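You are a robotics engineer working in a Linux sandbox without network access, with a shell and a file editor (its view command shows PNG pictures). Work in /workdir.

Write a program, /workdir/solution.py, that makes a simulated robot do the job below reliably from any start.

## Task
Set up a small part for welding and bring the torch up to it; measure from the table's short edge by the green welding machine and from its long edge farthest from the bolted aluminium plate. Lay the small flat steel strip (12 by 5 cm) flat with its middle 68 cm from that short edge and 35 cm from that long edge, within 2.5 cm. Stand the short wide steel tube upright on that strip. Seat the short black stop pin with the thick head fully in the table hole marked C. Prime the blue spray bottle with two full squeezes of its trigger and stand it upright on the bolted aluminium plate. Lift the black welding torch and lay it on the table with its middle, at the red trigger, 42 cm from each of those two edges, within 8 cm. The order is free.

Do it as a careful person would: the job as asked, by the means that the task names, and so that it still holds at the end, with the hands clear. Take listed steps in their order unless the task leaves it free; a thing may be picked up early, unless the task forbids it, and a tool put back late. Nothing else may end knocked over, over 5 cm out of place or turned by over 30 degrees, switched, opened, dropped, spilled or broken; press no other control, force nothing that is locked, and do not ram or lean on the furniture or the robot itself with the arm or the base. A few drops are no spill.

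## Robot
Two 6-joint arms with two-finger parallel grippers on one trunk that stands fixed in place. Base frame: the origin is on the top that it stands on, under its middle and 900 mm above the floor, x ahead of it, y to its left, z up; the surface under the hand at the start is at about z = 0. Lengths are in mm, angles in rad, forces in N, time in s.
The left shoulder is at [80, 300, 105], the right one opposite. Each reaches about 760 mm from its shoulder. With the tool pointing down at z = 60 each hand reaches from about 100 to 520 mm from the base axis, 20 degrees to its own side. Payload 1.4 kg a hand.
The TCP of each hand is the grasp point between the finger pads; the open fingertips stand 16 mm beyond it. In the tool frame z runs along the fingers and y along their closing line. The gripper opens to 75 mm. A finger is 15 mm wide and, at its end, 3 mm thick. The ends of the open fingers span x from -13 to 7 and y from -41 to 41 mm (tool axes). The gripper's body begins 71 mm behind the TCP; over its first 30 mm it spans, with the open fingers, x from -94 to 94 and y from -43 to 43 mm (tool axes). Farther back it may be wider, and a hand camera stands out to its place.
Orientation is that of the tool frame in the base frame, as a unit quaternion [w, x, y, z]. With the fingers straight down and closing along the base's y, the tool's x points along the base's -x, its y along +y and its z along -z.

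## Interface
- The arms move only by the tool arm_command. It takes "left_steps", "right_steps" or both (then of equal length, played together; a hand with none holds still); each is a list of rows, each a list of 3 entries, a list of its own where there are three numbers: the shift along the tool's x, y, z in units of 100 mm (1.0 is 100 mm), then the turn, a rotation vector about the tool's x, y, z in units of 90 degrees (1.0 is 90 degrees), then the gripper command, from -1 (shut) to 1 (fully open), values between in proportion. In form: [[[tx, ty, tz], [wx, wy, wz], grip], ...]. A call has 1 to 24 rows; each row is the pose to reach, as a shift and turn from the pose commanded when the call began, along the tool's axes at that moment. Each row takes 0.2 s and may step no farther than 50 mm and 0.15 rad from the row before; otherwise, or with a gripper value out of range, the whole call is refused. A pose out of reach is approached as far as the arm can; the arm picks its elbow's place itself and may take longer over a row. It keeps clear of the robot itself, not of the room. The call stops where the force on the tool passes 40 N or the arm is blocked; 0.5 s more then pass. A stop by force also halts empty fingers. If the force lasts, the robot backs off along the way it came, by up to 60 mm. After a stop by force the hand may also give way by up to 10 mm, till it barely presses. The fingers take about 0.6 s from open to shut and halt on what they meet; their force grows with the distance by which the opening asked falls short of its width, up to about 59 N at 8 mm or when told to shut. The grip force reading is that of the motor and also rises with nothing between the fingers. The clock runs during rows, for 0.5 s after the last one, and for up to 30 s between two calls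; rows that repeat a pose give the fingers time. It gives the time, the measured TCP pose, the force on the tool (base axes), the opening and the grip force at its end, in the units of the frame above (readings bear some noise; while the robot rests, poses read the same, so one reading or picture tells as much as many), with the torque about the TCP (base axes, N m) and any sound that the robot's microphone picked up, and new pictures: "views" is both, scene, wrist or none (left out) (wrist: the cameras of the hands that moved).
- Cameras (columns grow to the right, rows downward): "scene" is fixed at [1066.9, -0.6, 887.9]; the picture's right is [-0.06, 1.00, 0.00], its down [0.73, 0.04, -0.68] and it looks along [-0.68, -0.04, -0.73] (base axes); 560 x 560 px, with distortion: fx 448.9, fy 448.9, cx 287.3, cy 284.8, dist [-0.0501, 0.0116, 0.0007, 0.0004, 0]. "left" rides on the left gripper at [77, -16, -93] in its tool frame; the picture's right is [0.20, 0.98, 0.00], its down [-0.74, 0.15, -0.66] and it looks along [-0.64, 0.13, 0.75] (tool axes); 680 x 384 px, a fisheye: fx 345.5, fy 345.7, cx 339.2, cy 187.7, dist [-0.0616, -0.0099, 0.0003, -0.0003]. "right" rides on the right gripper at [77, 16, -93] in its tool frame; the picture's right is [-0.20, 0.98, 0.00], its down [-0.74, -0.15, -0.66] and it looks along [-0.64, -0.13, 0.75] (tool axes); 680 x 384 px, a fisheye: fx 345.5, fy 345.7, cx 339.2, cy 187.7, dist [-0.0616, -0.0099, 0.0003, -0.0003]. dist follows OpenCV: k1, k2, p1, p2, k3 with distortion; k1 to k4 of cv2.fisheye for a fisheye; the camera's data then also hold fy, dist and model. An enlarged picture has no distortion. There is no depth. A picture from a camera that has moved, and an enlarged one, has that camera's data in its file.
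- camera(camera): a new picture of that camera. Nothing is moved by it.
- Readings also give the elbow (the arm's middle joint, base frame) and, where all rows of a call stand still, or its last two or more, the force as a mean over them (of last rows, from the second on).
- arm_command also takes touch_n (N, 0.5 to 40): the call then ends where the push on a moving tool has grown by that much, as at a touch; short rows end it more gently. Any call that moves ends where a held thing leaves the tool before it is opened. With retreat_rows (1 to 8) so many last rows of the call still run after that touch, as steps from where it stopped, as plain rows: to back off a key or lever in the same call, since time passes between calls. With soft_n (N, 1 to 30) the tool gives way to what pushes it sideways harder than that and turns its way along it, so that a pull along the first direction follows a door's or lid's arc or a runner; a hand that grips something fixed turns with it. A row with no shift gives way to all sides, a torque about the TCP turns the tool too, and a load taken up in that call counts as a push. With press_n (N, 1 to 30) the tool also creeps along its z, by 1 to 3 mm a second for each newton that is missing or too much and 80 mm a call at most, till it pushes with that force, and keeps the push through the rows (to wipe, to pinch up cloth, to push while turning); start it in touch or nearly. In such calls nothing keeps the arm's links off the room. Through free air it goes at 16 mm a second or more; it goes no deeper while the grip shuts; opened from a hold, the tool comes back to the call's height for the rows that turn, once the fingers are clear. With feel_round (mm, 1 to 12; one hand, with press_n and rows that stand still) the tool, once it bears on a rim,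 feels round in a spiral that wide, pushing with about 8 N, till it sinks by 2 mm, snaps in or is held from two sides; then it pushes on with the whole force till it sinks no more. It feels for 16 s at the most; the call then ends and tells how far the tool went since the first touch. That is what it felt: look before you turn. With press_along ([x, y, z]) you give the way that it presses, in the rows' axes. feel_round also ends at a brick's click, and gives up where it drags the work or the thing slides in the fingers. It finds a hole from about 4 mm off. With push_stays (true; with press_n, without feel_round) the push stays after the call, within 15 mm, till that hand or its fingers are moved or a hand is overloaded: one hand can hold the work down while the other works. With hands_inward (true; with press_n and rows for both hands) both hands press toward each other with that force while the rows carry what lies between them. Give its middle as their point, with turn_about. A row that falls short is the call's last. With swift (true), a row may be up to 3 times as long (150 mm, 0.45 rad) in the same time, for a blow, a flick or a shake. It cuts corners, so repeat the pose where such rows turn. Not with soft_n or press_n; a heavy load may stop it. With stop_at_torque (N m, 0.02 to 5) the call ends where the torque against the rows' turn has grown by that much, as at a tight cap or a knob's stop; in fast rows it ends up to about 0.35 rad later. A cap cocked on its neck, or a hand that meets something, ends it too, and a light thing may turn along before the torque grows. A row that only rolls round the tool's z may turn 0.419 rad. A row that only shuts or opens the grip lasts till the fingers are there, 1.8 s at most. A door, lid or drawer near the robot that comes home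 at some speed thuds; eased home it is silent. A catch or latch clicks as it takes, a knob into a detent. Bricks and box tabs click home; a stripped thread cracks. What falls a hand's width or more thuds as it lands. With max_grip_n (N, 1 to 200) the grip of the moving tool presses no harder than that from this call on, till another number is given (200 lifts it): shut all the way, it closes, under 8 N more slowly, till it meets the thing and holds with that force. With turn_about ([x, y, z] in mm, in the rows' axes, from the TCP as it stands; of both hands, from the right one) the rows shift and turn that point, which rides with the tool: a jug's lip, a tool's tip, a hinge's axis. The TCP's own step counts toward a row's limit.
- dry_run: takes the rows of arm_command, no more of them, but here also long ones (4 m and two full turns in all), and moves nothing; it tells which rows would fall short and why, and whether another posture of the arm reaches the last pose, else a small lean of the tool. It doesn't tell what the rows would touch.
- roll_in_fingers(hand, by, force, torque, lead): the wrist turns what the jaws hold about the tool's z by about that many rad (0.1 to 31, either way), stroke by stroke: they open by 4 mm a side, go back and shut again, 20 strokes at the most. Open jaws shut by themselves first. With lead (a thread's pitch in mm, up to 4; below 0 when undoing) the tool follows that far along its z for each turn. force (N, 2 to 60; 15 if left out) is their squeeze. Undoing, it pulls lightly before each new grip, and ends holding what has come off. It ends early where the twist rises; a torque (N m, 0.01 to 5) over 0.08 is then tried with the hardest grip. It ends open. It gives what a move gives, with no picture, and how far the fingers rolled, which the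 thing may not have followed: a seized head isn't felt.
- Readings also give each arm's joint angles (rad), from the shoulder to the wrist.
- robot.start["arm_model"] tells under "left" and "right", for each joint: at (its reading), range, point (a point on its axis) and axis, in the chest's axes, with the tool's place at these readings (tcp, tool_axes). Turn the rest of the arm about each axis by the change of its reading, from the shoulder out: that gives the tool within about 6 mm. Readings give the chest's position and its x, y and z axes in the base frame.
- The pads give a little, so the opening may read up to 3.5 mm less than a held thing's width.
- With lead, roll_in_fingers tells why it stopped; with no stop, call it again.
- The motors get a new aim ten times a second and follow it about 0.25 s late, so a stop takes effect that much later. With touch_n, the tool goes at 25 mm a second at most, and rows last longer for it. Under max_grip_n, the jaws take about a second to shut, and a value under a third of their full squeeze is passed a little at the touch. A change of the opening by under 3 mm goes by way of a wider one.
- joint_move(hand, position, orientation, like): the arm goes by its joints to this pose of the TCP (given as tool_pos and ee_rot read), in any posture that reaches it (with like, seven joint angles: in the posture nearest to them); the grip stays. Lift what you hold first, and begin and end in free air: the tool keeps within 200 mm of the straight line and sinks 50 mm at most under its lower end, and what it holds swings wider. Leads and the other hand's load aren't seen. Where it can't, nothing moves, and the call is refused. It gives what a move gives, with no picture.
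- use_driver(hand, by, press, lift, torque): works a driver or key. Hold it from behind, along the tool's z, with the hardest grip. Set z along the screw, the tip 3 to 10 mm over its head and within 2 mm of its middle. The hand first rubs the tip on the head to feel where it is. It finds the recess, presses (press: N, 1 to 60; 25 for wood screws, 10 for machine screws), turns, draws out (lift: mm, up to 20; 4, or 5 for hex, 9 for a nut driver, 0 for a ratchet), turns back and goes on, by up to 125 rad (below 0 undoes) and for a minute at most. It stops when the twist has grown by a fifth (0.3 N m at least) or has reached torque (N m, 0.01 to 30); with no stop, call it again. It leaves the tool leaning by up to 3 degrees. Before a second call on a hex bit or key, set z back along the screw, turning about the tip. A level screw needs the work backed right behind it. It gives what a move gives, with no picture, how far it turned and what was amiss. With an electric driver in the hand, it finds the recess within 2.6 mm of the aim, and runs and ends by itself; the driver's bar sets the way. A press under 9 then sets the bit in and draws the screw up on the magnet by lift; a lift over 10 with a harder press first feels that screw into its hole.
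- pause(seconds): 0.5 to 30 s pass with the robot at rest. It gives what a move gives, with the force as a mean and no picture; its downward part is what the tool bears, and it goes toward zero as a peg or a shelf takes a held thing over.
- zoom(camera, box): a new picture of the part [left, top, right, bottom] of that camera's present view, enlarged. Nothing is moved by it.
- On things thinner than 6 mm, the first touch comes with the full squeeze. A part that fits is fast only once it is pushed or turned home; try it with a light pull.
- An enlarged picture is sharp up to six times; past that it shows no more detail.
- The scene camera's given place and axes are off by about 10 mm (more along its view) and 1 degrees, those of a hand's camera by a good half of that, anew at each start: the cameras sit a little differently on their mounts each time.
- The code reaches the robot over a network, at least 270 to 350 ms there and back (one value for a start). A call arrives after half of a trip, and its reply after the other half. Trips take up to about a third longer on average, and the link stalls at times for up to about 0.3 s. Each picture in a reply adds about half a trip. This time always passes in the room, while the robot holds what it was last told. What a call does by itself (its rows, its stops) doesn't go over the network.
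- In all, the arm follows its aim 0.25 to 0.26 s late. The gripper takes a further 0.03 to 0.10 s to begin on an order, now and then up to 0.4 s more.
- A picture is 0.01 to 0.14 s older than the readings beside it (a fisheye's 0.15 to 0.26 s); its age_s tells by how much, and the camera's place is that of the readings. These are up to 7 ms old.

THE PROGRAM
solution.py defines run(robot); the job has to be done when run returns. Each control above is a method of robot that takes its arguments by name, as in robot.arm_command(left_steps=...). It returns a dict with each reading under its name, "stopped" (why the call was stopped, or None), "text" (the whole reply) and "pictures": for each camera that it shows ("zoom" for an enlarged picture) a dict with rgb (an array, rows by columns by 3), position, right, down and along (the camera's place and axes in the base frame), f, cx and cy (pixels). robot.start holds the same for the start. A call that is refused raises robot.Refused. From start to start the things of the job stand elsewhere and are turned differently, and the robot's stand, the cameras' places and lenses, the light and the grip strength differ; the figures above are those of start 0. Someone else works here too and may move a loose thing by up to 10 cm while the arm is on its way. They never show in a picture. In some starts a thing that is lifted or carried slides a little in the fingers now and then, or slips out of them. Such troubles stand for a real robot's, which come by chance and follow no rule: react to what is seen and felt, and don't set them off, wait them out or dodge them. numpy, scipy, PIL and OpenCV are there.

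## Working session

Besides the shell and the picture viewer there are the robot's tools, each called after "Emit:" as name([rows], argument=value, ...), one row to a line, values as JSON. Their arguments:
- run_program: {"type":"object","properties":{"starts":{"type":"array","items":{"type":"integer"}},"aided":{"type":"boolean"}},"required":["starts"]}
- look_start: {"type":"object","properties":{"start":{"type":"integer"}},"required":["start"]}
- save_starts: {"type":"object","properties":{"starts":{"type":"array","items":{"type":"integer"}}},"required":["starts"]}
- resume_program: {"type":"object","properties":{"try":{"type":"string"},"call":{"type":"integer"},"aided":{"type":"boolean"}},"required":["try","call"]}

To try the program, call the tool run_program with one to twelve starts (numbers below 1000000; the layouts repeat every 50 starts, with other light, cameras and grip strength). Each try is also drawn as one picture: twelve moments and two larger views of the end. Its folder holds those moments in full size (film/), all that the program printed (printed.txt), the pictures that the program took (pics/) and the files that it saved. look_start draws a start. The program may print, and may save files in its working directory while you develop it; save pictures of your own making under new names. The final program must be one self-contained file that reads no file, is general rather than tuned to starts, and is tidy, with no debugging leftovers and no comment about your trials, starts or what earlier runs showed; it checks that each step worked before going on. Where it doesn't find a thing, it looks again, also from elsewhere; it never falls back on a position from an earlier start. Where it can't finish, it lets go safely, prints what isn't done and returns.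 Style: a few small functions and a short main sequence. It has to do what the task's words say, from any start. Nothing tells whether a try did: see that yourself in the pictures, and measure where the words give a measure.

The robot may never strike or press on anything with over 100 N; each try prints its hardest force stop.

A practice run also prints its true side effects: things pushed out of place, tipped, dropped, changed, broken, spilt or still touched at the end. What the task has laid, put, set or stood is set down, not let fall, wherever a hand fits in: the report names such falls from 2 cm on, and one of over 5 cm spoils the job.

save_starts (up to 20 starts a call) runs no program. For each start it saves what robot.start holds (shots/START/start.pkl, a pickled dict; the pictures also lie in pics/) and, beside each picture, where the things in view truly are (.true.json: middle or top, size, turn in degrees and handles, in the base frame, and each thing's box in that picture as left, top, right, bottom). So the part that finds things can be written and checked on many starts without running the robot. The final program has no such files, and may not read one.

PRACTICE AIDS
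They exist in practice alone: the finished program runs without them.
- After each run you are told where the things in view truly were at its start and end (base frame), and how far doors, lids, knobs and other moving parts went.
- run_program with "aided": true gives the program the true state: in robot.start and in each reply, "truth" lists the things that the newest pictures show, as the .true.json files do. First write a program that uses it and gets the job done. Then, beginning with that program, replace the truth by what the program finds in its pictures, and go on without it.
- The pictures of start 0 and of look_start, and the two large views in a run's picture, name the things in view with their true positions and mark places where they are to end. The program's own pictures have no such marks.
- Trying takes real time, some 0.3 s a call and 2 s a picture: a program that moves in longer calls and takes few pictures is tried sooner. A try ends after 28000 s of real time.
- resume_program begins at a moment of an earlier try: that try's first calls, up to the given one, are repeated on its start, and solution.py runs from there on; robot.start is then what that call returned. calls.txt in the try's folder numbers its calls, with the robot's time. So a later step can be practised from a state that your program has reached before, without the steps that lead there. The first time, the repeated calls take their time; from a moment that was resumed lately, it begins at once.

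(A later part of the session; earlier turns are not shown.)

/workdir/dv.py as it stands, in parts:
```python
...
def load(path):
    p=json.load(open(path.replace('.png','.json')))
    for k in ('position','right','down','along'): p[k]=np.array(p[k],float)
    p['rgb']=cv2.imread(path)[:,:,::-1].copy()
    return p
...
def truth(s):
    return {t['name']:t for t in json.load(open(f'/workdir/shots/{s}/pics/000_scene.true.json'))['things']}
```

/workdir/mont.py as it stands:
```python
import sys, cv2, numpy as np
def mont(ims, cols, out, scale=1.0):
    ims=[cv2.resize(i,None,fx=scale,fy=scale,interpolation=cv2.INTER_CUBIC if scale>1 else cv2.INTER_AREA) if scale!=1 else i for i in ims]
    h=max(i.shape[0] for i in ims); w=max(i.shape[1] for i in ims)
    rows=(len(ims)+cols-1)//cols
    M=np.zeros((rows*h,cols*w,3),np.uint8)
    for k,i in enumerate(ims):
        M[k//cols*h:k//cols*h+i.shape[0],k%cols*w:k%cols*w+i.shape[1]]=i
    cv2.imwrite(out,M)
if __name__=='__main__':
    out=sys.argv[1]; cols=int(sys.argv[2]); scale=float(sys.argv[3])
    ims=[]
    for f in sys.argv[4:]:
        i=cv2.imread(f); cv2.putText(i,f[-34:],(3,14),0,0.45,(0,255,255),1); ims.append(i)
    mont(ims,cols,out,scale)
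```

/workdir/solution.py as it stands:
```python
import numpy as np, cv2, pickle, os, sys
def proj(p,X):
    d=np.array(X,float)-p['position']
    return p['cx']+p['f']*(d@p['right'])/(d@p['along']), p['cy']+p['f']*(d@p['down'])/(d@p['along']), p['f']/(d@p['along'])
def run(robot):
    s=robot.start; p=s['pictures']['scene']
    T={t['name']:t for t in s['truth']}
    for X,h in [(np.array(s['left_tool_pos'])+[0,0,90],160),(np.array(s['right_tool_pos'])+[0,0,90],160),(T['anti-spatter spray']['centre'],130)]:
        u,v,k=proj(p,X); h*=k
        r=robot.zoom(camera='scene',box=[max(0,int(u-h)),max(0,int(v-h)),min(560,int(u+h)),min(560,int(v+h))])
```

Emit:
run_program(starts=[4,20,25], aided=true)

```text
start 4: the program ran to its end; ended at 2 s after 3 calls; force stops 0; side effects: none; picture: runs/005_start4/film.png
truly, at the start (base frame, mm): welding torch middle [404.0, 38.0, 17.0], turned 118.0 degrees; welding table top [300.0, -60.0, 0.0], turned -90.0 degrees; short stop pin middle [230.0, -50.0, 32.0], turned -90.0 degrees; fixture hole marked C top [332.0, -237.0, -22.0], turned -90.0 degrees; steel coupon middle [241.0, -218.0, 3.0], turned 0.0 degrees; tube offcut middle [180.0, -210.0, 15.0], turned -90.0 degrees; anti-spatter spray middle [385.0, -334.0, 112.0], turned 135.0 degrees; anti-spatter spray trigger middle [407.0, -356.0, 180.0], turned to -0.0 degrees (shut 0.0, open 20.0); aluminium adapter plate top [596.0, -76.0, 13.0], turned -90.0 degrees; pliers handle middle [420.0, 372.0, 125.0], turned to 0.1 degrees (shut 0.0, open 24.0); welding pliers middle [390.0, 380.0, 107.0], turned -13.0 degrees; torch nozzle middle [337.0, -103.0, 17.0], turned 118.0 degrees; steel tool stand middle [403.0, 391.0, 59.0], turned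 -58.0 degrees; pendant power switch middle [262.0, -364.0, 64.0], turned to 12.0 degrees (shut -12.0, open 12.0); torch trigger middle [414.0, 41.0, 17.0], turned to -0.0 degrees (shut 0.0, open 9.0); voltage trim knob middle [222.0, -364.0, 71.0], turned to -0.0 degrees (shut -90.0, open 90.0)
truly, at the end (base frame, mm): welding torch middle [404.0, 38.0, 17.0], turned 118.0 degrees; welding table top [300.0, -60.0, 0.0], turned -90.0 degrees; short stop pin middle [230.0, -50.0, 32.0], turned -90.0 degrees; fixture hole marked C top [332.0, -237.0, -22.0], turned -90.0 degrees; steel coupon middle [241.0, -218.0, 3.0], turned 0.0 degrees; tube offcut middle [180.0, -210.0, 15.0], turned -90.0 degrees; anti-spatter spray middle [385.0, -334.0, 112.0], turned 135.0 degrees; anti-spatter spray trigger middle [407.0, -356.0, 180.0], turned to -0.0 degrees (shut 0.0, open 20.0); aluminium adapter plate top [596.0, -76.0, 13.0], turned -90.0 degrees; pliers handle middle [420.0, 372.0, 125.0], turned to 0.1 degrees (shut 0.0, open 24.0); welding pliers middle [390.0, 380.0, 107.0], turned -13.0 degrees; torch nozzle middle [337.0, -103.0, 17.0], turned 118.0 degrees; steel tool stand middle [403.0, 391.0, 59.0], turned -58.0 degrees; pendant power switch middle [262.0, -364.0, 64.0], turned to 12.0 degrees (shut -12.0, open 12.0); torch trigger middle [414.0, 41.0, 17.0], turned to -0.0 degrees (shut 0.0, open 9.0); voltage trim knob middle [222.0, -364.0, 71.0], turned to -0.0 degrees (shut -90.0, open 90.0)
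truly, parts that move: anti-spatter spray trigger turns from 0 (shut) to 20 (open) degrees: -0 at the start, -0 to -0 on the way, -0 at the end; pliers handle turns from 0 (shut) to 24 (open) degrees: 0.1 at the start, 0.1 to 0.1 on the way, 0.1 at the end; pendant power switch turns from -12 (shut) to 12 (open) degrees: 12 at the start, 12 to 12 on the way, 12 at the end; torch trigger turns from 0 (shut) to 9 (open) degrees: -0 at the start, -0 to -0 on the way, -0 at the end; voltage trim knob turns from -90 (shut) to 90 (open) degrees: -0 at the start, -0 to -0 on the way, -0 at the end

start 20: the program ran to its end; ended at 2 s after 3 calls; force stops 0; side effects: none; picture: runs/005_start20/film.png
truly, at the start (base frame, mm): welding torch middle [404.0, 88.0, 17.0], turned 118.0 degrees; welding table top [300.0, -10.0, 0.0], turned -90.0 degrees; short stop pin middle [230.0, 0.0, 32.0], turned -90.0 degrees; fixture hole marked C top [332.0, -187.0, -22.0], turned -90.0 degrees; steel coupon middle [283.0, -163.0, 3.0], turned 0.0 degrees; tube offcut middle [217.0, -133.0, 15.0], turned 89.0 degrees; anti-spatter spray middle [415.0, -229.0, 112.0], turned 7.0 degrees; anti-spatter spray trigger middle [385.0, -233.0, 180.0], turned to -0.0 degrees (shut 0.0, open 20.0); aluminium adapter plate top [596.0, -26.0, 13.0], turned -90.0 degrees; pliers handle middle [420.0, 422.0, 125.0], turned to 0.1 degrees (shut 0.0, open 24.0); emergency stop button middle [262.0, -429.0, 79.0], slid to 0.0 (shut 0.0, open 5.0); welding pliers middle [390.0, 430.0, 107.0], turned -13.0 degrees; low bench clamp pad middle [509.0, -399.0, 88.0], turned to -0.0 degrees (shut -25.0, open 35.0); pendant power switch middle [262.0, -314.0, 64.0], turned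 to 12.0 degrees (shut -12.0, open 12.0); jog direction switch middle [227.0, -430.0, 64.0], turned to -12.0 degrees (shut -12.0, open 12.0); steel tool stand middle [403.0, 441.0, 59.0], turned -58.0 degrees
truly, at the end (base frame, mm): welding torch middle [404.0, 88.0, 17.0], turned 118.0 degrees; welding table top [300.0, -10.0, 0.0], turned -90.0 degrees; short stop pin middle [230.0, 0.0, 32.0], turned -90.0 degrees; fixture hole marked C top [332.0, -187.0, -22.0], turned -90.0 degrees; steel coupon middle [283.0, -163.0, 3.0], turned 0.0 degrees; tube offcut middle [217.0, -133.0, 15.0], turned 89.0 degrees; anti-spatter spray middle [415.0, -229.0, 112.0], turned 7.0 degrees; anti-spatter spray trigger middle [385.0, -233.0, 180.0], turned to -0.0 degrees (shut 0.0, open 20.0); aluminium adapter plate top [596.0, -26.0, 13.0], turned -90.0 degrees; pliers handle middle [420.0, 422.0, 125.0], turned to 0.1 degrees (shut 0.0, open 24.0); emergency stop button middle [262.0, -429.0, 79.0], slid to 0.0 (shut 0.0, open 5.0); welding pliers middle [390.0, 430.0, 107.0], turned -13.0 degrees; low bench clamp pad middle [509.0, -399.0, 88.0], turned to -0.0 degrees (shut -25.0, open 35.0); pendant power switch middle [262.0, -314.0, 64.0], turned to 12.0 degrees (shut -12.0, open 12.0); jog direction switch middle [227.0, -430.0, 64.0], turned to -12.0 degrees (shut -12.0, open 12.0); steel tool stand middle [403.0, 441.0, 59.0], turned -58.0 degrees
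truly, parts that move: anti-spatter spray trigger turns from 0 (shut) to 20 (open) degrees: -0 at the start, -0 to -0 on the way, -0 at the end; pliers handle turns from 0 (shut) to 24 (open) degrees: 0.1 at the start, 0.1 to 0.1 on the way, 0.1 at the end; emergency stop button slides from 0 (shut) to 5 (open) mm: 0 at the start, 0 to 0 on the way, 0 at the end; low bench clamp pad turns from -25 (shut) to 35 (open) degrees: -0 at the start, -0 to -0 on the way, -0 at the end; pendant power switch turns from -12 (shut) to 12 (open) degrees: 12 at the start, 12 to 12 on the way, 12 at the end; jog direction switch turns from -12 (shut) to 12 (open) degrees: -12 at the start, -12 to -12 on the way, -12 at the end

start 25: the program ran to its end; ended at 2 s after 3 calls; force stops 0; side effects: none; picture: runs/005_start25/film.png
truly, at the start (base frame, mm): welding torch middle [404.0, 138.0, 17.0], turned 118.0 degrees; welding table top [300.0, 40.0, 0.0], turned -90.0 degrees; short stop pin middle [230.0, 50.0, 32.0], turned -90.0 degrees; fixture hole marked C top [332.0, -137.0, -22.0], turned -90.0 degrees; steel coupon middle [246.0, -160.0, 3.0], turned 0.0 degrees; tube offcut middle [183.0, -108.0, 15.0], turned 88.0 degrees; anti-spatter spray middle [383.0, -237.0, 112.0], turned 49.0 degrees; anti-spatter spray trigger middle [363.0, -261.0, 180.0], turned to -0.0 degrees (shut 0.0, open 20.0); aluminium adapter plate top [596.0, 24.0, 13.0], turned -90.0 degrees; emergency stop button middle [262.0, -379.0, 79.0], slid to 0.0 (shut 0.0, open 5.0); low bench clamp pad middle [509.0, -349.0, 88.0], turned to -0.0 degrees (shut -25.0, open 35.0); jog direction switch middle [227.0, -380.0, 64.0], turned to -12.0 degrees (shut -12.0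, open 12.0); pliers handle middle [420.0, 472.0, 125.0], turned to 0.1 degrees (shut 0.0, open 24.0); low bench clamp arm middle [552.0, -430.0, 86.0], turned to 0.1 degrees (shut 0.0, open 28.0); welding pliers middle [390.0, 480.0, 107.0], turned -13.0 degrees; torch trigger middle [414.0, 141.0, 17.0], turned to -0.0 degrees (shut 0.0, open 9.0)
truly, at the end (base frame, mm): welding torch middle [404.0, 138.0, 17.0], turned 118.0 degrees; welding table top [300.0, 40.0, 0.0], turned -90.0 degrees; short stop pin middle [230.0, 50.0, 32.0], turned -90.0 degrees; fixture hole marked C top [332.0, -137.0, -22.0], turned -90.0 degrees; steel coupon middle [246.0, -160.0, 3.0], turned 0.0 degrees; tube offcut middle [183.0, -108.0, 15.0], turned 88.0 degrees; anti-spatter spray middle [383.0, -237.0, 112.0], turned 49.0 degrees; anti-spatter spray trigger middle [363.0, -261.0, 180.0], turned to -0.0 degrees (shut 0.0, open 20.0); aluminium adapter plate top [596.0, 24.0, 13.0], turned -90.0 degrees; emergency stop button middle [262.0, -379.0, 79.0], slid to 0.0 (shut 0.0, open 5.0); low bench clamp pad middle [509.0, -349.0, 88.0], turned to -0.0 degrees (shut -25.0, open 35.0); jog direction switch middle [227.0, -380.0, 64.0], turned to -12.0 degrees (shut -12.0, open 12.0); pliers handle middle [420.0, 472.0, 125.0], turned to 0.1 degrees (shut 0.0, open 24.0); low bench clamp arm middle [552.0, -430.0, 86.0], turned to 0.1 degrees (shut 0.0, open 28.0); welding pliers middle [390.0, 480.0, 107.0], turned -13.0 degrees; torch trigger middle [414.0, 141.0, 17.0], turned to -0.0 degrees (shut 0.0, open 9.0)
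truly, parts that move: anti-spatter spray trigger turns from 0 (shut) to 20 (open) degrees: -0 at the start, -0 to -0 on the way, -0 at the end; emergency stop button slides from 0 (shut) to 5 (open) mm: 0 at the start, 0 to 0 on the way, 0 at the end; low bench clamp pad turns from -25 (shut) to 35 (open) degrees: -0 at the start, -0 to -0 on the way, -0 at the end; jog direction switch turns from -12 (shut) to 12 (open) degrees: -12 at the start, -12 to -12 on the way, -12 at the end; pliers handle turns from 0 (shut) to 24 (open) degrees: 0.1 at the start, 0.1 to 0.1 on the way, 0.1 at the end; low bench clamp arm turns from 0 (shut) to 28 (open) degrees: 0.1 at the start, 0.1 to 0.1 on the way, 0.1 at the end; torch trigger turns from 0 (shut) to 9 (open) degrees: -0 at the start, -0 to -0 on the way, -0 at the end
```

```bash
cd /workdir; python3 mont.py viz/a.png 3 0.9 runs/005_start{4,20,25}/pics/*zoom.png
```

```text
(no output)
```

View /workdir/viz/a.png

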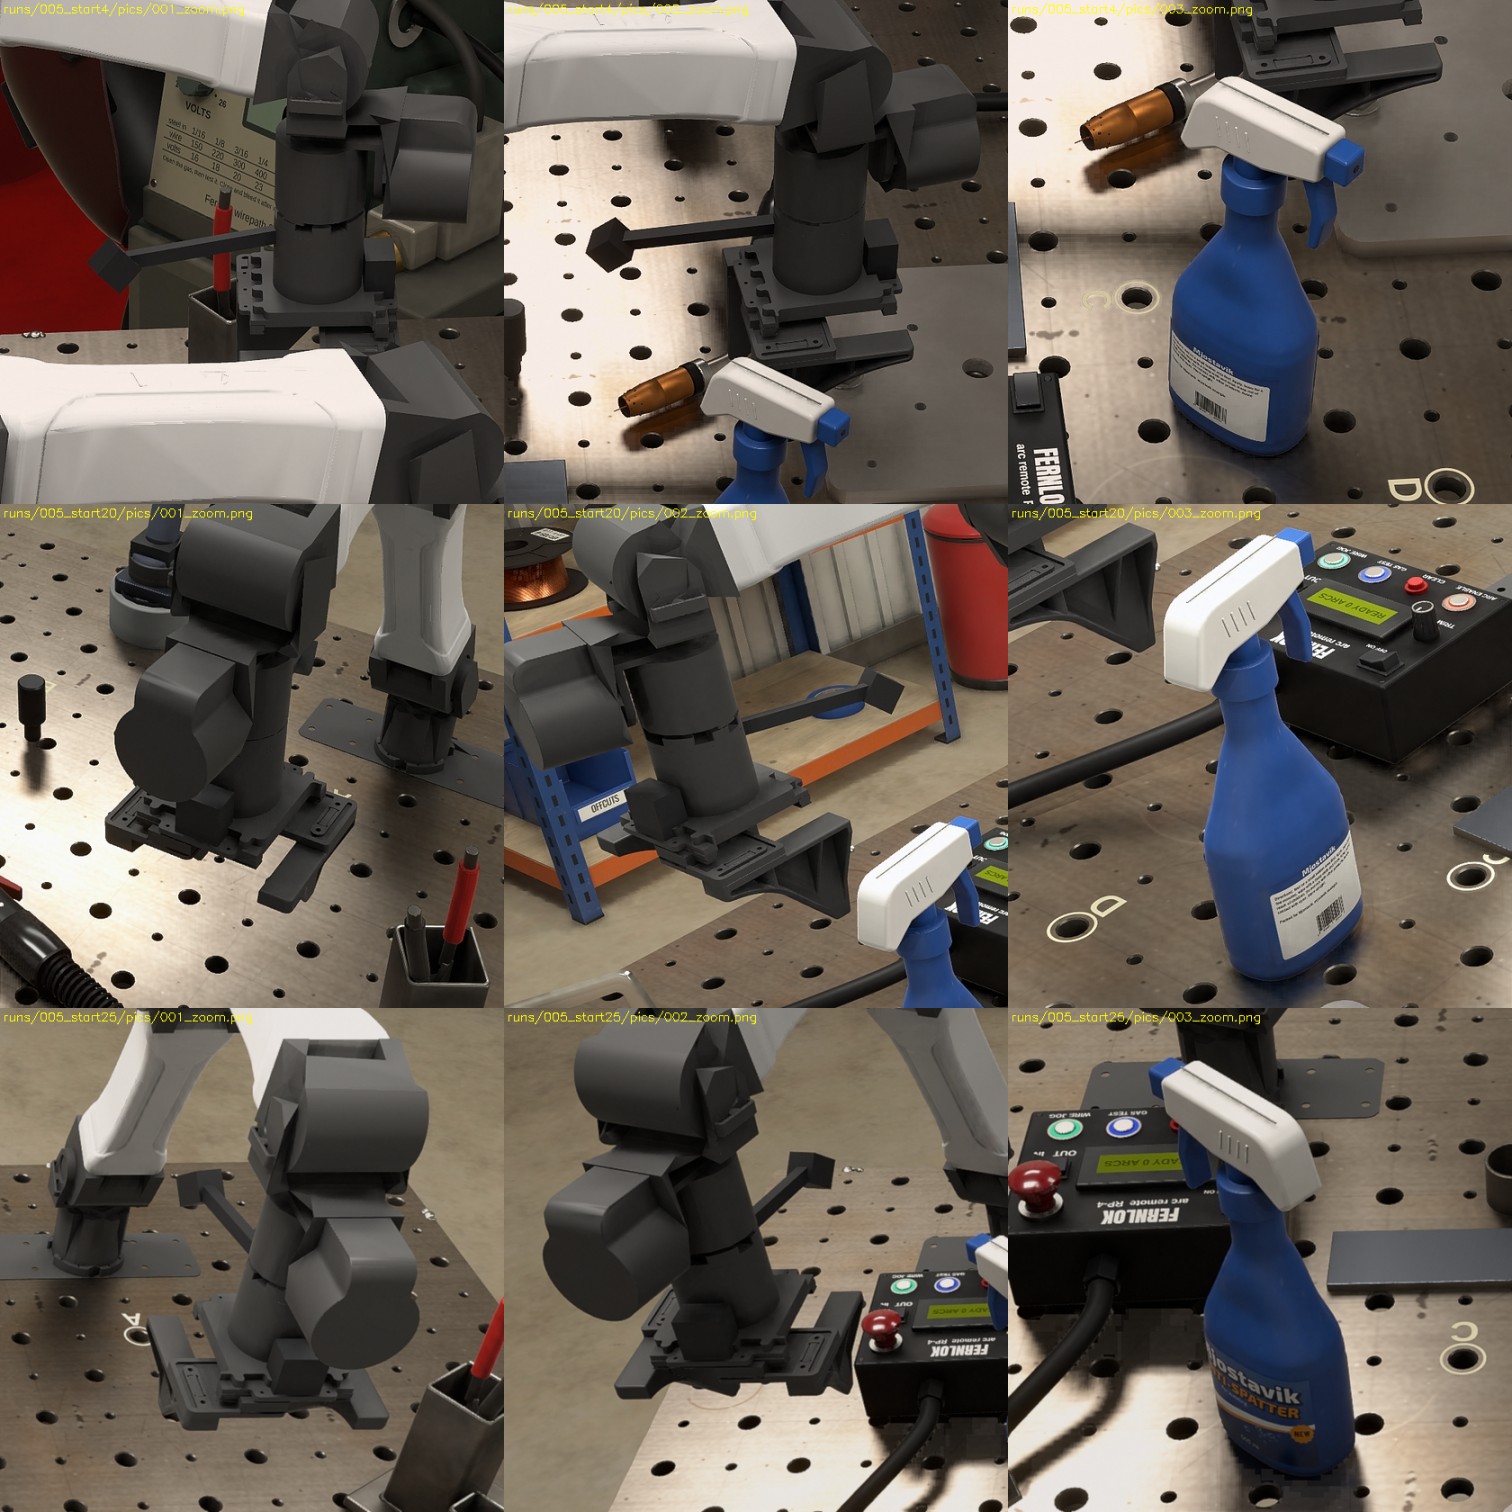

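View /workdir/viz/b.png

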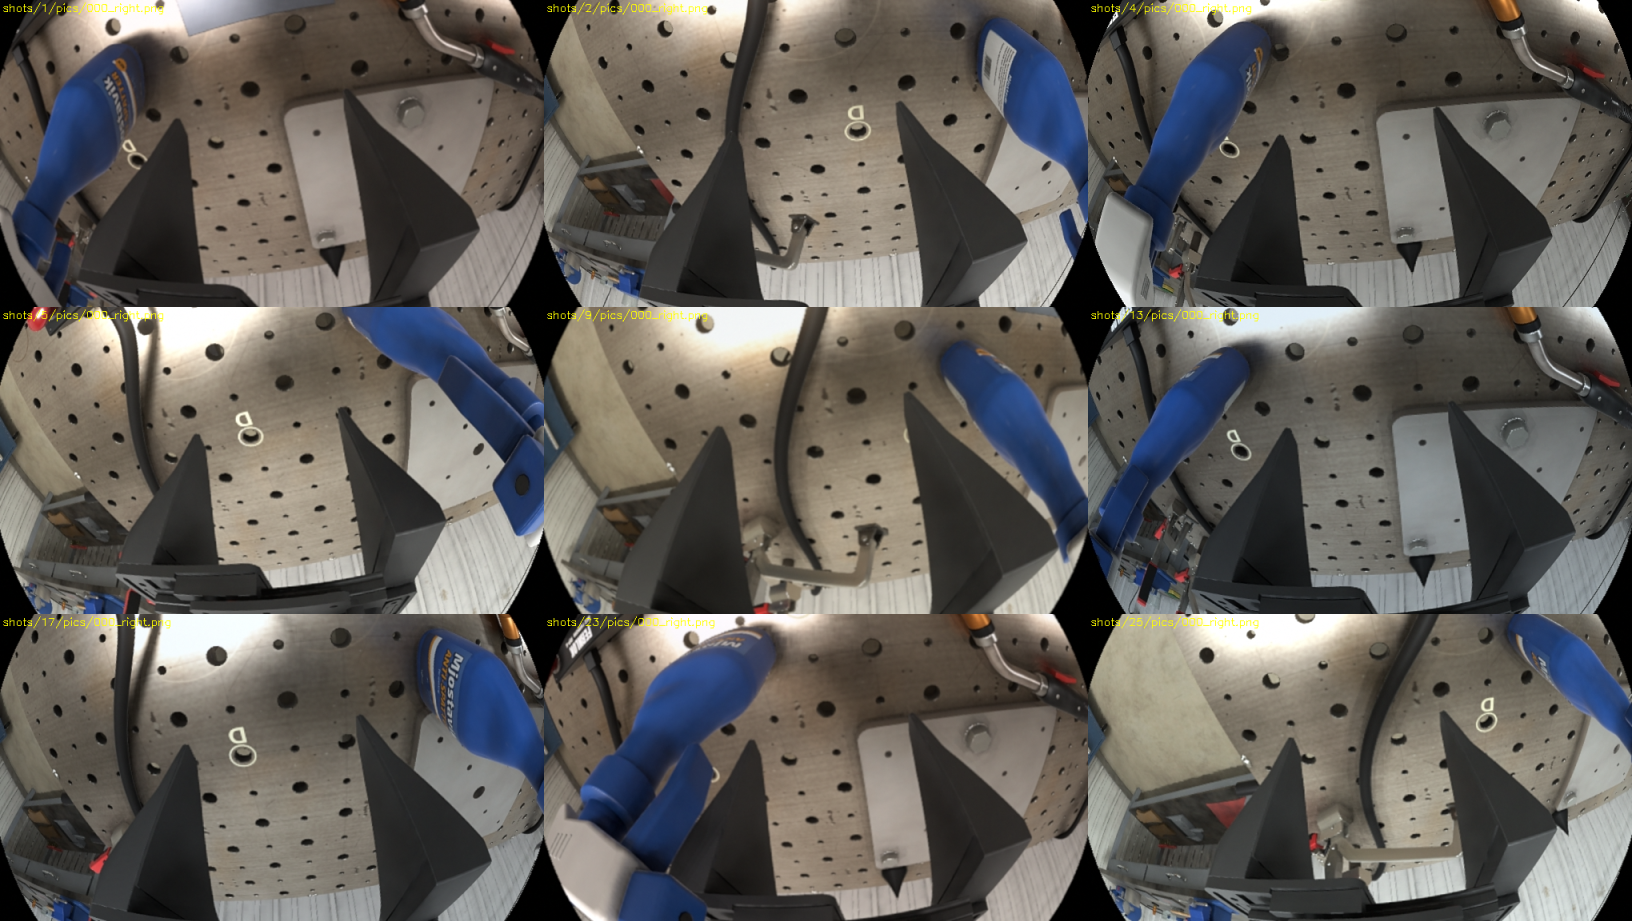

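```bash
mkdir -p /workdir/src; cd /workdir
cat > src/a_geom.py <<'E'
"""Set up a small part for welding on a fixture table and bring the torch up to it.

The grid of holes in the table is the common ruler: every picture is registered on it, which
gives the true place of the camera, and so of the fingers and of the things in view.
Lengths are in mm, angles in rad; a pose is a 4 x 4 matrix in the base frame.
"""
from itertools import product

import cv2
import numpy as np
from scipy import ndimage
from scipy.optimize import least_squares, minimize
from scipy.spatial.transform import Rotation

PITCH, BIG_HOLE, SMALL_HOLE = 50.8, 8.0, 4.0


# ---------------------------------------------------------------- geometry

def turn(vector):
    return Rotation.from_rotvec(vector).as_matrix()


def turn_of(matrix):
    return Rotation.from_matrix(matrix).as_rotvec()


def pose(place=(0, 0, 0), axes=np.eye(3)):
    result = np.eye(4)
    result[:3, :3], result[:3, 3] = axes, place
    return result


def upright(x, y, z=0.0, yaw=0.0):
    return pose((x, y, z), turn((0, 0, yaw)))


def carry(frame, points):
    return np.asarray(points, float) @ frame[:3, :3].T + frame[:3, 3]


def nudged(frame, change):
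    """The frame shifted by change[:3] and turned on the spot by change[3:], in base axes."""
    return pose(frame[:3, 3] + change[:3], turn(change[3:]) @ frame[:3, :3])


def gap(start, end):
    """The change that nudges start into end."""
    return np.r_[end[:3, 3] - start[:3, 3], turn_of(end[:3, :3] @ start[:3, :3].T)]


def at_height(points, z):
    points = np.asarray(points, float)
    return np.concatenate([points[..., :2], np.full(points.shape[:-1] + (1,), float(z))], -1)


def circle(radius, count=24):
    angles = np.arange(count) * 2 * np.pi / count
    return radius * np.c_[np.cos(angles), np.sin(angles)]


def sample(image, pixels):
    """Bilinear samples of an image; NaN outside it."""
    flat = np.nan_to_num(pixels, nan=-9).astype(np.float32).reshape(-1, 2)
    rows = np.pad(flat, ((0, -len(flat) % 1024), (0, 0))).reshape(-1, 1024, 2)
    values = cv2.remap(image, rows, None, cv2.INTER_LINEAR, borderValue=(np.nan,) * 4)
    return values.reshape(-1, *image.shape[2:])[:len(flat)].reshape(pixels.shape[:-1] + image.shape[2:])


# ---------------------------------------------------------------- pictures

class View:
    """A picture with its lens and the pose of its camera."""

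    def __init__(self, picture):
        self.rgb = picture["rgb"].astype(np.float32)
        self.log = np.log(cv2.GaussianBlur(self.rgb, (0, 0), 0.7) + 12)
        axes = np.c_[picture["right"], picture["down"], picture["along"]]
        self.told = pose(picture["position"], Rotation.from_matrix(axes).as_matrix())
        self.pose = self.told
        self.focus = np.array([picture["f"], picture.get("fy", picture["f"])])
        self.centre = np.array([picture["cx"], picture["cy"]])
        self.model, self.dist = picture.get("model"), picture.get("dist")

    def to_pixels(self, local):
        """Pixels of points that are given in the camera's axes."""
        x, y, z = np.moveaxis(local, -1, 0)
        k = self.dist
        if self.model == "fisheye":
            side = np.hypot(x, y) + 1e-9
            angle = np.arctan2(side, z)
            scale = angle * np.polyval([k[3], k[2], k[1], k[0], 1], angle ** 2) / side
            scale = np.where(angle < 1.1, scale, np.nan)
            return np.stack([x * scale, y * scale], -1) * self.focus + self.centre
        z = np.where(z > 0.5 * np.hypot(x, y), z, np.nan)
        a, b = x / z, y / z
        if self.model:
            r = a * a + b * b
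            scale = np.polyval([k[4], k[1], k[0], 1], r)
            a, b = (a * scale + 2 * k[2] * a * b + k[3] * (r + 2 * a * a),
                    b * scale + 2 * k[3] * a * b + k[2] * (r + 2 * b * b))
        return np.stack([a, b], -1) * self.focus + self.centre

    def local(self, points):
        return (np.asarray(points, float) - self.pose[:3, 3]) @ self.pose[:3, :3]

    def project(self, points):
        return self.to_pixels(self.local(points))

    def top_view(self, image, low, high, step=1.0, z=0.0):
        """The image laid on the plane at height z (indexed by x, then y), and the points of its cells."""
        xs, ys = np.arange(low[0], high[0], step), np.arange(low[1], high[1], step)
        points = at_height(np.stack(np.meshgrid(xs, ys, indexing="ij"), -1), z)
        return sample(image, self.project(points)), points
E
cat > src/b_grid.py <<'E'


# ---------------------------------------------------------------- the grid of holes

def rim_response(flat, radius):
    """How well a dark disc of this radius (in cells) fits at each cell of a top view."""
    along_x, along_y = (np.nan_to_num(g) for g in np.gradient(flat))
    weight = 1 / (np.hypot(along_x, along_y) + 0.03)
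    reach = np.arange(-int(radius) - 3, int(radius) + 4)
    x, y = np.meshgrid(reach, reach, indexing="ij")
    distance = np.hypot(x, y) + 1e-6
    ring = np.exp(-0.5 * ((distance - radius) / 0.8) ** 2)
    ring /= ring.sum() * distance
    return (cv2.filter2D(along_x * weight, -1, (ring * x).astype(np.float32))
            + cv2.filter2D(along_y * weight, -1, (ring * y).astype(np.float32)))


def find_holes(view, radius, least):
    """Middles of the dark discs of this radius on the table, by the view's present pose."""
    eye, ahead = view.pose[:3, 3], view.pose[:3, 2]
    middle = eye[:2] + ahead[:2] * eye[2] / max(-ahead[2], 0.6)
    half = min(2.2 * eye[2], 750)
    flat, points = view.top_view(view.log.mean(2), middle - half, middle + half)
    response = rim_response(flat, radius)
    response[np.linalg.norm(points - eye, axis=-1) > 3.2 * eye[2]] = 0
    peaks = (response == ndimage.maximum_filter(response, 21)) & (response > least)
    i, j = np.nonzero(peaks[1:-1, 1:-1])
    i, j = i + 1, j + 1
    shifts = [0.5 * (a - b) / np.minimum(a + b - 2 * response[i, j], -1e-6)
              for a, b in ((response[i - 1, j], response[i + 1, j]), (response[i, j - 1], response[i, j + 1]))]
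    return points[i, j] + np.c_[shifts[0], shifts[1], 0 * i]


def on_table(eye, rays):
    return eye[..., :2] - rays[..., :2] * eye[..., 2:] / np.minimum(rays[..., 2:], -1e-3)


def nearest_nodes(points, big):
    """Nearest big or small holes, in a grid frame that has a big hole at its origin."""
    shift = np.array([0.0 if big else PITCH, 0.0])
    diagonal = np.array([[1, 1], [1, -1]])
    return np.round((points[:, :2] - shift) @ diagonal / (2 * PITCH)) @ diagonal * PITCH + shift


def lock_on_grid(view, holes, yaws):
    """The camera pose, near the present one, that puts these big holes on the grid through the origin."""
    eye = view.pose[:3, 3]
    tilts = np.radians(np.arange(-9, 9.1, 1.5))
    turns = turn(np.array(list(product(tilts, tilts, yaws))))
    rays = (holes - eye) @ turns.transpose(0, 2, 1)
    waves = np.pi / PITCH * np.array([[1, 1], [1, -1]])
    best = []
    for rise in (-14, -7, 0, 7, 14):
        sums = np.exp(1j * on_table(eye + (0, 0, rise), rays) @ waves).sum(1)
        k = np.abs(sums).sum(1).argmax()
        shift = np.linalg.solve(waves, -np.angle(sums[k]))
        best.append((np.abs(sums[k]).sum(), pose(eye + (*shift, rise), turns[k] @ view.pose[:3, :3])))
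    return max(best, key=lambda entry: entry[0])[1]


def fit_to_holes(view, rays, big, slack):
    """Refine the camera pose on rays to holes (camera axes); returns the holes that fit."""
    start, eye = view.pose, view.pose[:3, 3]
    hits = on_table(eye, rays @ start[:3, :3].T)
    nodes = at_height(np.where(big[:, None], nearest_nodes(hits, True), nearest_nodes(hits, False)), 0)
    near = np.linalg.norm(hits - nodes[:, :2], axis=1) < slack
    nodes, rays = nodes[near], rays[near] / np.linalg.norm(rays[near], axis=1, keepdims=True)

    def misses(change):
        frame = nudged(start, change)
        to_nodes = nodes - frame[:3, 3]
        distance = np.linalg.norm(to_nodes, axis=1, keepdims=True)
        off = (to_nodes / distance - rays @ frame[:3, :3].T) / (0.0015 + 0.25 / distance)
        return np.r_[off.ravel(), change[:3] / 30, change[3:] / 0.15]

    fit = least_squares(misses, np.zeros(6), loss="cauchy", x_scale=[1, 1, 1, 0.004, 0.004, 0.004])
    view.pose = nudged(start, fit.x)
    return nodes[np.linalg.norm(fit.fun[:-6].reshape(-1, 3), axis=1) < 1.5]


def register(view, yaws=np.radians(np.arange(-8, 8.1, 2))):
    """Correct the view's pose on a grid through the origin; returns the holes that were matched."""
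    guess = view.pose
    holes = find_holes(view, BIG_HOLE, 0.33)
    if len(holes) < 5:
        return holes[:0]
    rays = view.local(holes)
    view.pose = lock_on_grid(view, holes, yaws)
    for slack in (14, 8):
        fit_to_holes(view, rays, np.ones(len(rays), bool), slack)
    view.pose[:2, 3] += nearest_nodes((guess - view.pose)[None, :2, 3], True)[0]
    big, small = find_holes(view, BIG_HOLE, 0.25), find_holes(view, SMALL_HOLE, 0.3)
    rays = view.local(np.r_[big, small])
    for slack in (6, 3):
        matched = fit_to_holes(view, rays, np.arange(len(rays)) < len(big), slack)
    return matched
E
cat > t_reg.py <<'E'
import pickle,time,sys
from dv import truth, save
exec(open('src/a_geom.py').read()+open('src/b_grid.py').read())
np.set_printoptions(precision=1,suppress=True,linewidth=200)
ims=[]
for s in range(30):
    st=pickle.load(open(f'shots/{s}/start.pkl','rb'))
    dy=truth(s)['welding table']['top'][1]+10
    G=upright(331.8,-187.4+dy)
    line='%2d'%s
    for c in ('scene','left','right'):
        v=View(st['pictures'][c]); v.pose=np.linalg.inv(G)@v.told
        t=time.time(); m=register(v); v.pose=G@v.pose
        g=gap(v.told,v.pose)
        line+=' | %3d %5.1f %5.1f %5.1f  %4.1f %4.1f %4.1f'%(len(m),*g[:3],*np.degrees(g[3:]))
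        if s in (1,23):
            im=st['pictures'][c]['rgb'].copy()
            for n in carry(G,m):
                px=v.project(n+at_height(circle(8 if np.allclose(nearest_nodes((n-G[:3,3])[None],True)[0],(n-G[:3,3])[:2]) else 4),0))
                if np.isfinite(px).all(): cv2.polylines(im,[(px*16).astype(np.int32)],True,(0,255,0),1,cv2.LINE_AA,4)
            ims.append(im[:,:,::-1])
    print(line,'%.1fs'%(time.time()-t))
from mont import mont
mont(ims,3,'viz/a.png',0.85)
E
python3 t_reg.py
```

```text
 0 | 288  14.0  -5.2   7.7   1.6 -1.0  0.0 |  56   3.9  -4.0   1.5  -0.6  1.7  0.4 |  85   1.7   1.0   9.1   2.5  2.0 -2.6 1.5s
 1 | 307  -4.4   0.2  -9.5  -0.4  1.7 -0.3 |  61   2.8  -3.5   8.5   2.0  2.6 -0.2 |  69  11.2   2.4  -4.1   2.1 -0.1 -1.3 1.7s
 2 | 195 -52.8 -55.0  -4.1   0.8 -0.9  0.7 |  10   1.9  -9.8 -11.4   1.7 -3.6  0.9 |  58  -0.5  -4.4 -11.4  -1.8 -3.3  1.5 1.6s
 3 | 259  -3.0  -5.2  -8.6  -0.1  0.6 -1.0 |  55   1.3  -2.5   3.5  -0.9  0.2  1.8 |  64   1.5  10.4 -11.2  -3.0 -3.7 -1.7 1.6s
 4 | 242  -0.6  11.0   2.6   0.1  0.1 -0.2 |  60  -1.9   6.8  -6.2   3.4 -1.3 -3.9 |  79  -6.4  -2.8  -3.8   0.5 -2.5  3.1 1.3s
 5 | 286   1.9  -1.2  -3.9   0.9  0.7 -0.6 |  56   4.1   6.7  -6.6  -0.1  3.3 -3.4 |  65  -6.1   7.5  10.8   1.3 -1.5 -4.4 1.4s
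 6 | 288  -3.7   5.4  -9.3  -0.9 -0.3 -0.2 |  56  -4.1   3.1  -9.8   2.1 -3.5 -3.6 |  75  -1.6  -2.2  10.3   3.1  0.2 -3.0 1.5s
 7 | 303   3.1   1.5   2.8  -0.1 -0.8  1.4 |  48  13.2   3.3   1.9   0.4  2.1 -0.9 |  82  11.7  -4.6  -6.6   0.1  1.5  0.2 1.7s
 8 | 260  -2.0  -4.0  -7.4  -0.9 -0.2 -0.8 |  46   5.0   2.9  -2.8   0.5  1.5 -4.2 |  64  -0.1   4.2   6.7  -2.3  0.8 -0.7 1.4s
 9 | 289  -0.2   4.2  -8.9   0.1  0.5  0.8 |  49   9.7   1.6   3.7   0.1  2.9 -3.6 |   3   9.6  30.7   1.1  -8.9 -8.3 -4.0 1.2s
10 | 275   1.5  -5.5   1.7  -0.5  0.4 -0.3 |  57   3.1  10.3 -14.4  -0.6 -3.3 -2.8 |  70  -3.5  -7.5  -7.4   0.7 -2.5  1.7 1.2s
11 | 283   1.0   5.6  -0.7  -0.8 -0.7 -0.4 |  57   5.7  -1.0   3.7  -1.6  2.5  1.3 |  67  -4.0  -1.0   0.8   1.2 -1.6 -2.1 1.7s
12 | 314  -4.5 -13.6  -2.8   0.4 -0.1  0.2 |   5  -8.1  38.5   7.1  -5.9 -2.6 -3.4 |  67  -0.1  -6.7  11.3  -2.0  2.2  3.4 1.5s
13 | 271   7.8  15.9   6.4   0.2  0.5 -0.3 |  50  -7.6  -1.7   1.5   0.9 -2.7  3.1 |  77   5.8  -4.4  -1.7  -3.3  0.1  1.8 1.4s
14 |   8 -15.3 -13.9 -11.7  -8.9  9.1  1.6 |   7  42.7   7.7   5.5   3.8  0.2  5.9 |  55   6.9   4.8  -5.4   2.0  1.6 -3.8 1.3s
15 | 291   9.6   4.2  10.8  -0.6 -0.7  0.4 |   9 -10.7 -23.6  -0.3  -1.3 -1.9  2.1 |  79  -0.0  -2.4   0.5   2.6  1.7 -0.1 1.6s
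16 | 292  -3.4  -9.0 -13.3   0.2 -1.2  0.1 |  57   3.5   5.9  -9.3   0.3 -0.7 -2.0 |  60   5.0   3.3  -3.4   2.0  1.7 -5.0 1.3s
17 | 119  50.0 -46.9   7.2   0.2 -0.5  0.0 |  44  -2.0  -0.7  10.5   0.8  1.2  1.1 |   4 -28.2  35.4 -11.2  -10.7 -5.0  0.8 1.2s
18 |  74  -0.4 -11.3  12.9  -0.0 -5.0  0.3 |  56  -4.5  -3.7  10.3  -1.8 -1.9  1.2 |  80  -0.9   0.2  -7.9   0.1 -1.0 -0.9 1.3s
19 | 280  -5.6   8.2 -11.4  -0.5 -0.6 -0.5 |  53   1.7   3.1  -3.6   2.9  1.4 -2.0 |   4 -31.9  -2.2   0.6  -2.8 -7.2  3.7 1.9s
20 | 266 -11.5 -12.5  -2.4  -0.2 -0.8 -0.2 |  43  -1.9  -8.3  -2.9   2.2 -3.3  0.6 |  52   8.9  -3.5  -6.8  -1.6  1.2  1.0 1.4s
21 |  14 -16.5 -12.4  -5.1  -8.9  5.8 -0.3 |  54  -0.8  -4.3  -4.0  -1.0 -2.2  0.8 |   7  16.2  -7.4  20.0   4.4  5.8 -1.7 2.1s
22 | 283  -1.1  -1.9 -10.1  -0.2 -0.0 -0.0 |  42   5.8  -3.3  -5.0   1.7 -2.4 -0.9 |  60  -7.5  -6.2  -1.0   0.9 -0.7  0.1 1.9s
23 | 253   5.7   3.9  -7.7   0.2  0.7  0.3 |  63  -2.1   5.8   7.6   0.2  1.9 -2.6 |  64   6.4  -6.6   2.5  -2.3  2.3 -1.4 1.5s
24 | 289   4.8  -0.1   2.8   0.7 -0.1  1.1 |  61  -5.4   2.1   6.1   0.5  0.0 -0.1 |  65   2.4   1.7   2.9  -1.2  2.0 -2.5 1.4s
25 | 266 -13.0  -2.7  -5.6   1.0  0.2  0.4 |  13   2.4  12.4   9.2  -2.5  2.0 -1.6 |  42  -3.9  -5.6   3.0   1.6 -2.6 -2.4 1.8s
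26 | 285   2.5   6.7  15.8   0.8 -0.6  1.0 |  52   3.4  10.4  -2.9  -0.4  1.1 -3.4 |  74  -4.6   1.4   4.6  -0.1 -2.4 -1.4 1.6s
27 | 273   1.2  -9.2  -8.3  -0.0  0.2  0.2 |  53  -4.9   7.2 -11.0  -1.4 -3.1  1.7 |  69   4.6   6.8   4.5   1.5  1.6 -3.0 1.6s
28 |  26  17.2  25.9 -42.0  -3.0  6.8  1.6 |  53  -3.4   3.5   3.2  -1.2 -0.9 -1.0 |  85 -11.0   7.1  17.1  -0.0  1.0 -0.1 1.5s
29 | 288   4.9   1.3   7.4   0.7  0.2 -0.3 |  43   9.5   7.3  -5.9   0.8  0.9 -4.6 |  58 -12.1   2.3  -2.9  -1.4 -2.3  1.1 1.9s
```

View /workdir/viz/a.png

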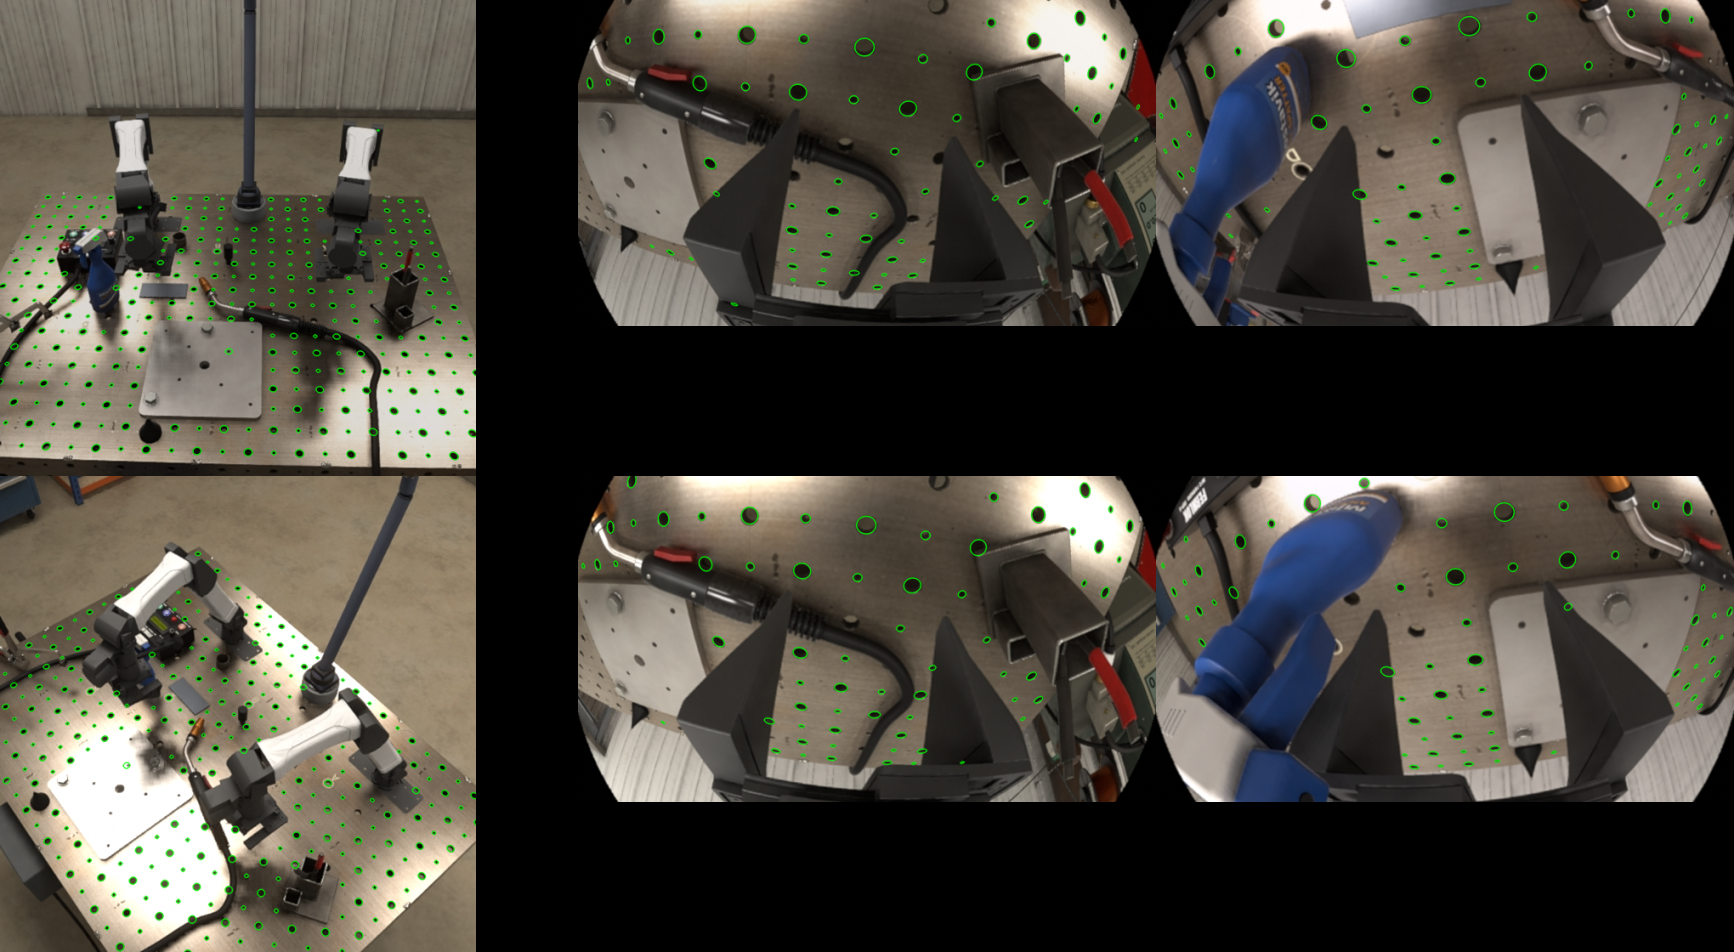

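```bash
cd /workdir; cat > t_det.py <<'E'
import pickle,time,sys
from dv import truth, save
exec(open('src/a_geom.py').read()+open('src/b_grid.py').read())
ims=[]
for s,c in [(2,'left'),(9,'right'),(17,'right'),(14,'left'),(14,'scene'),(28,'scene')]:
    st=pickle.load(open(f'shots/{s}/start.pkl','rb'))
    v=View(st['pictures'][c]); im=st['pictures'][c]['rgb'].copy()
    for r,col,th in ((8,(0,255,0),.33),(4,(255,0,0),.3)):
        for n in find_holes(v,r,th):
            px=v.project(n+at_height(circle(r),0))
            if np.isfinite(px).all(): cv2.polylines(im,[(px*16).astype(np.int32)],True,col,1,cv2.LINE_AA,4)
    ims.append(im[-384:,:,::-1])
from mont import mont
mont(ims,2,'viz/a.png',1)
E
python3 t_det.py
```

```text
(no output)
```

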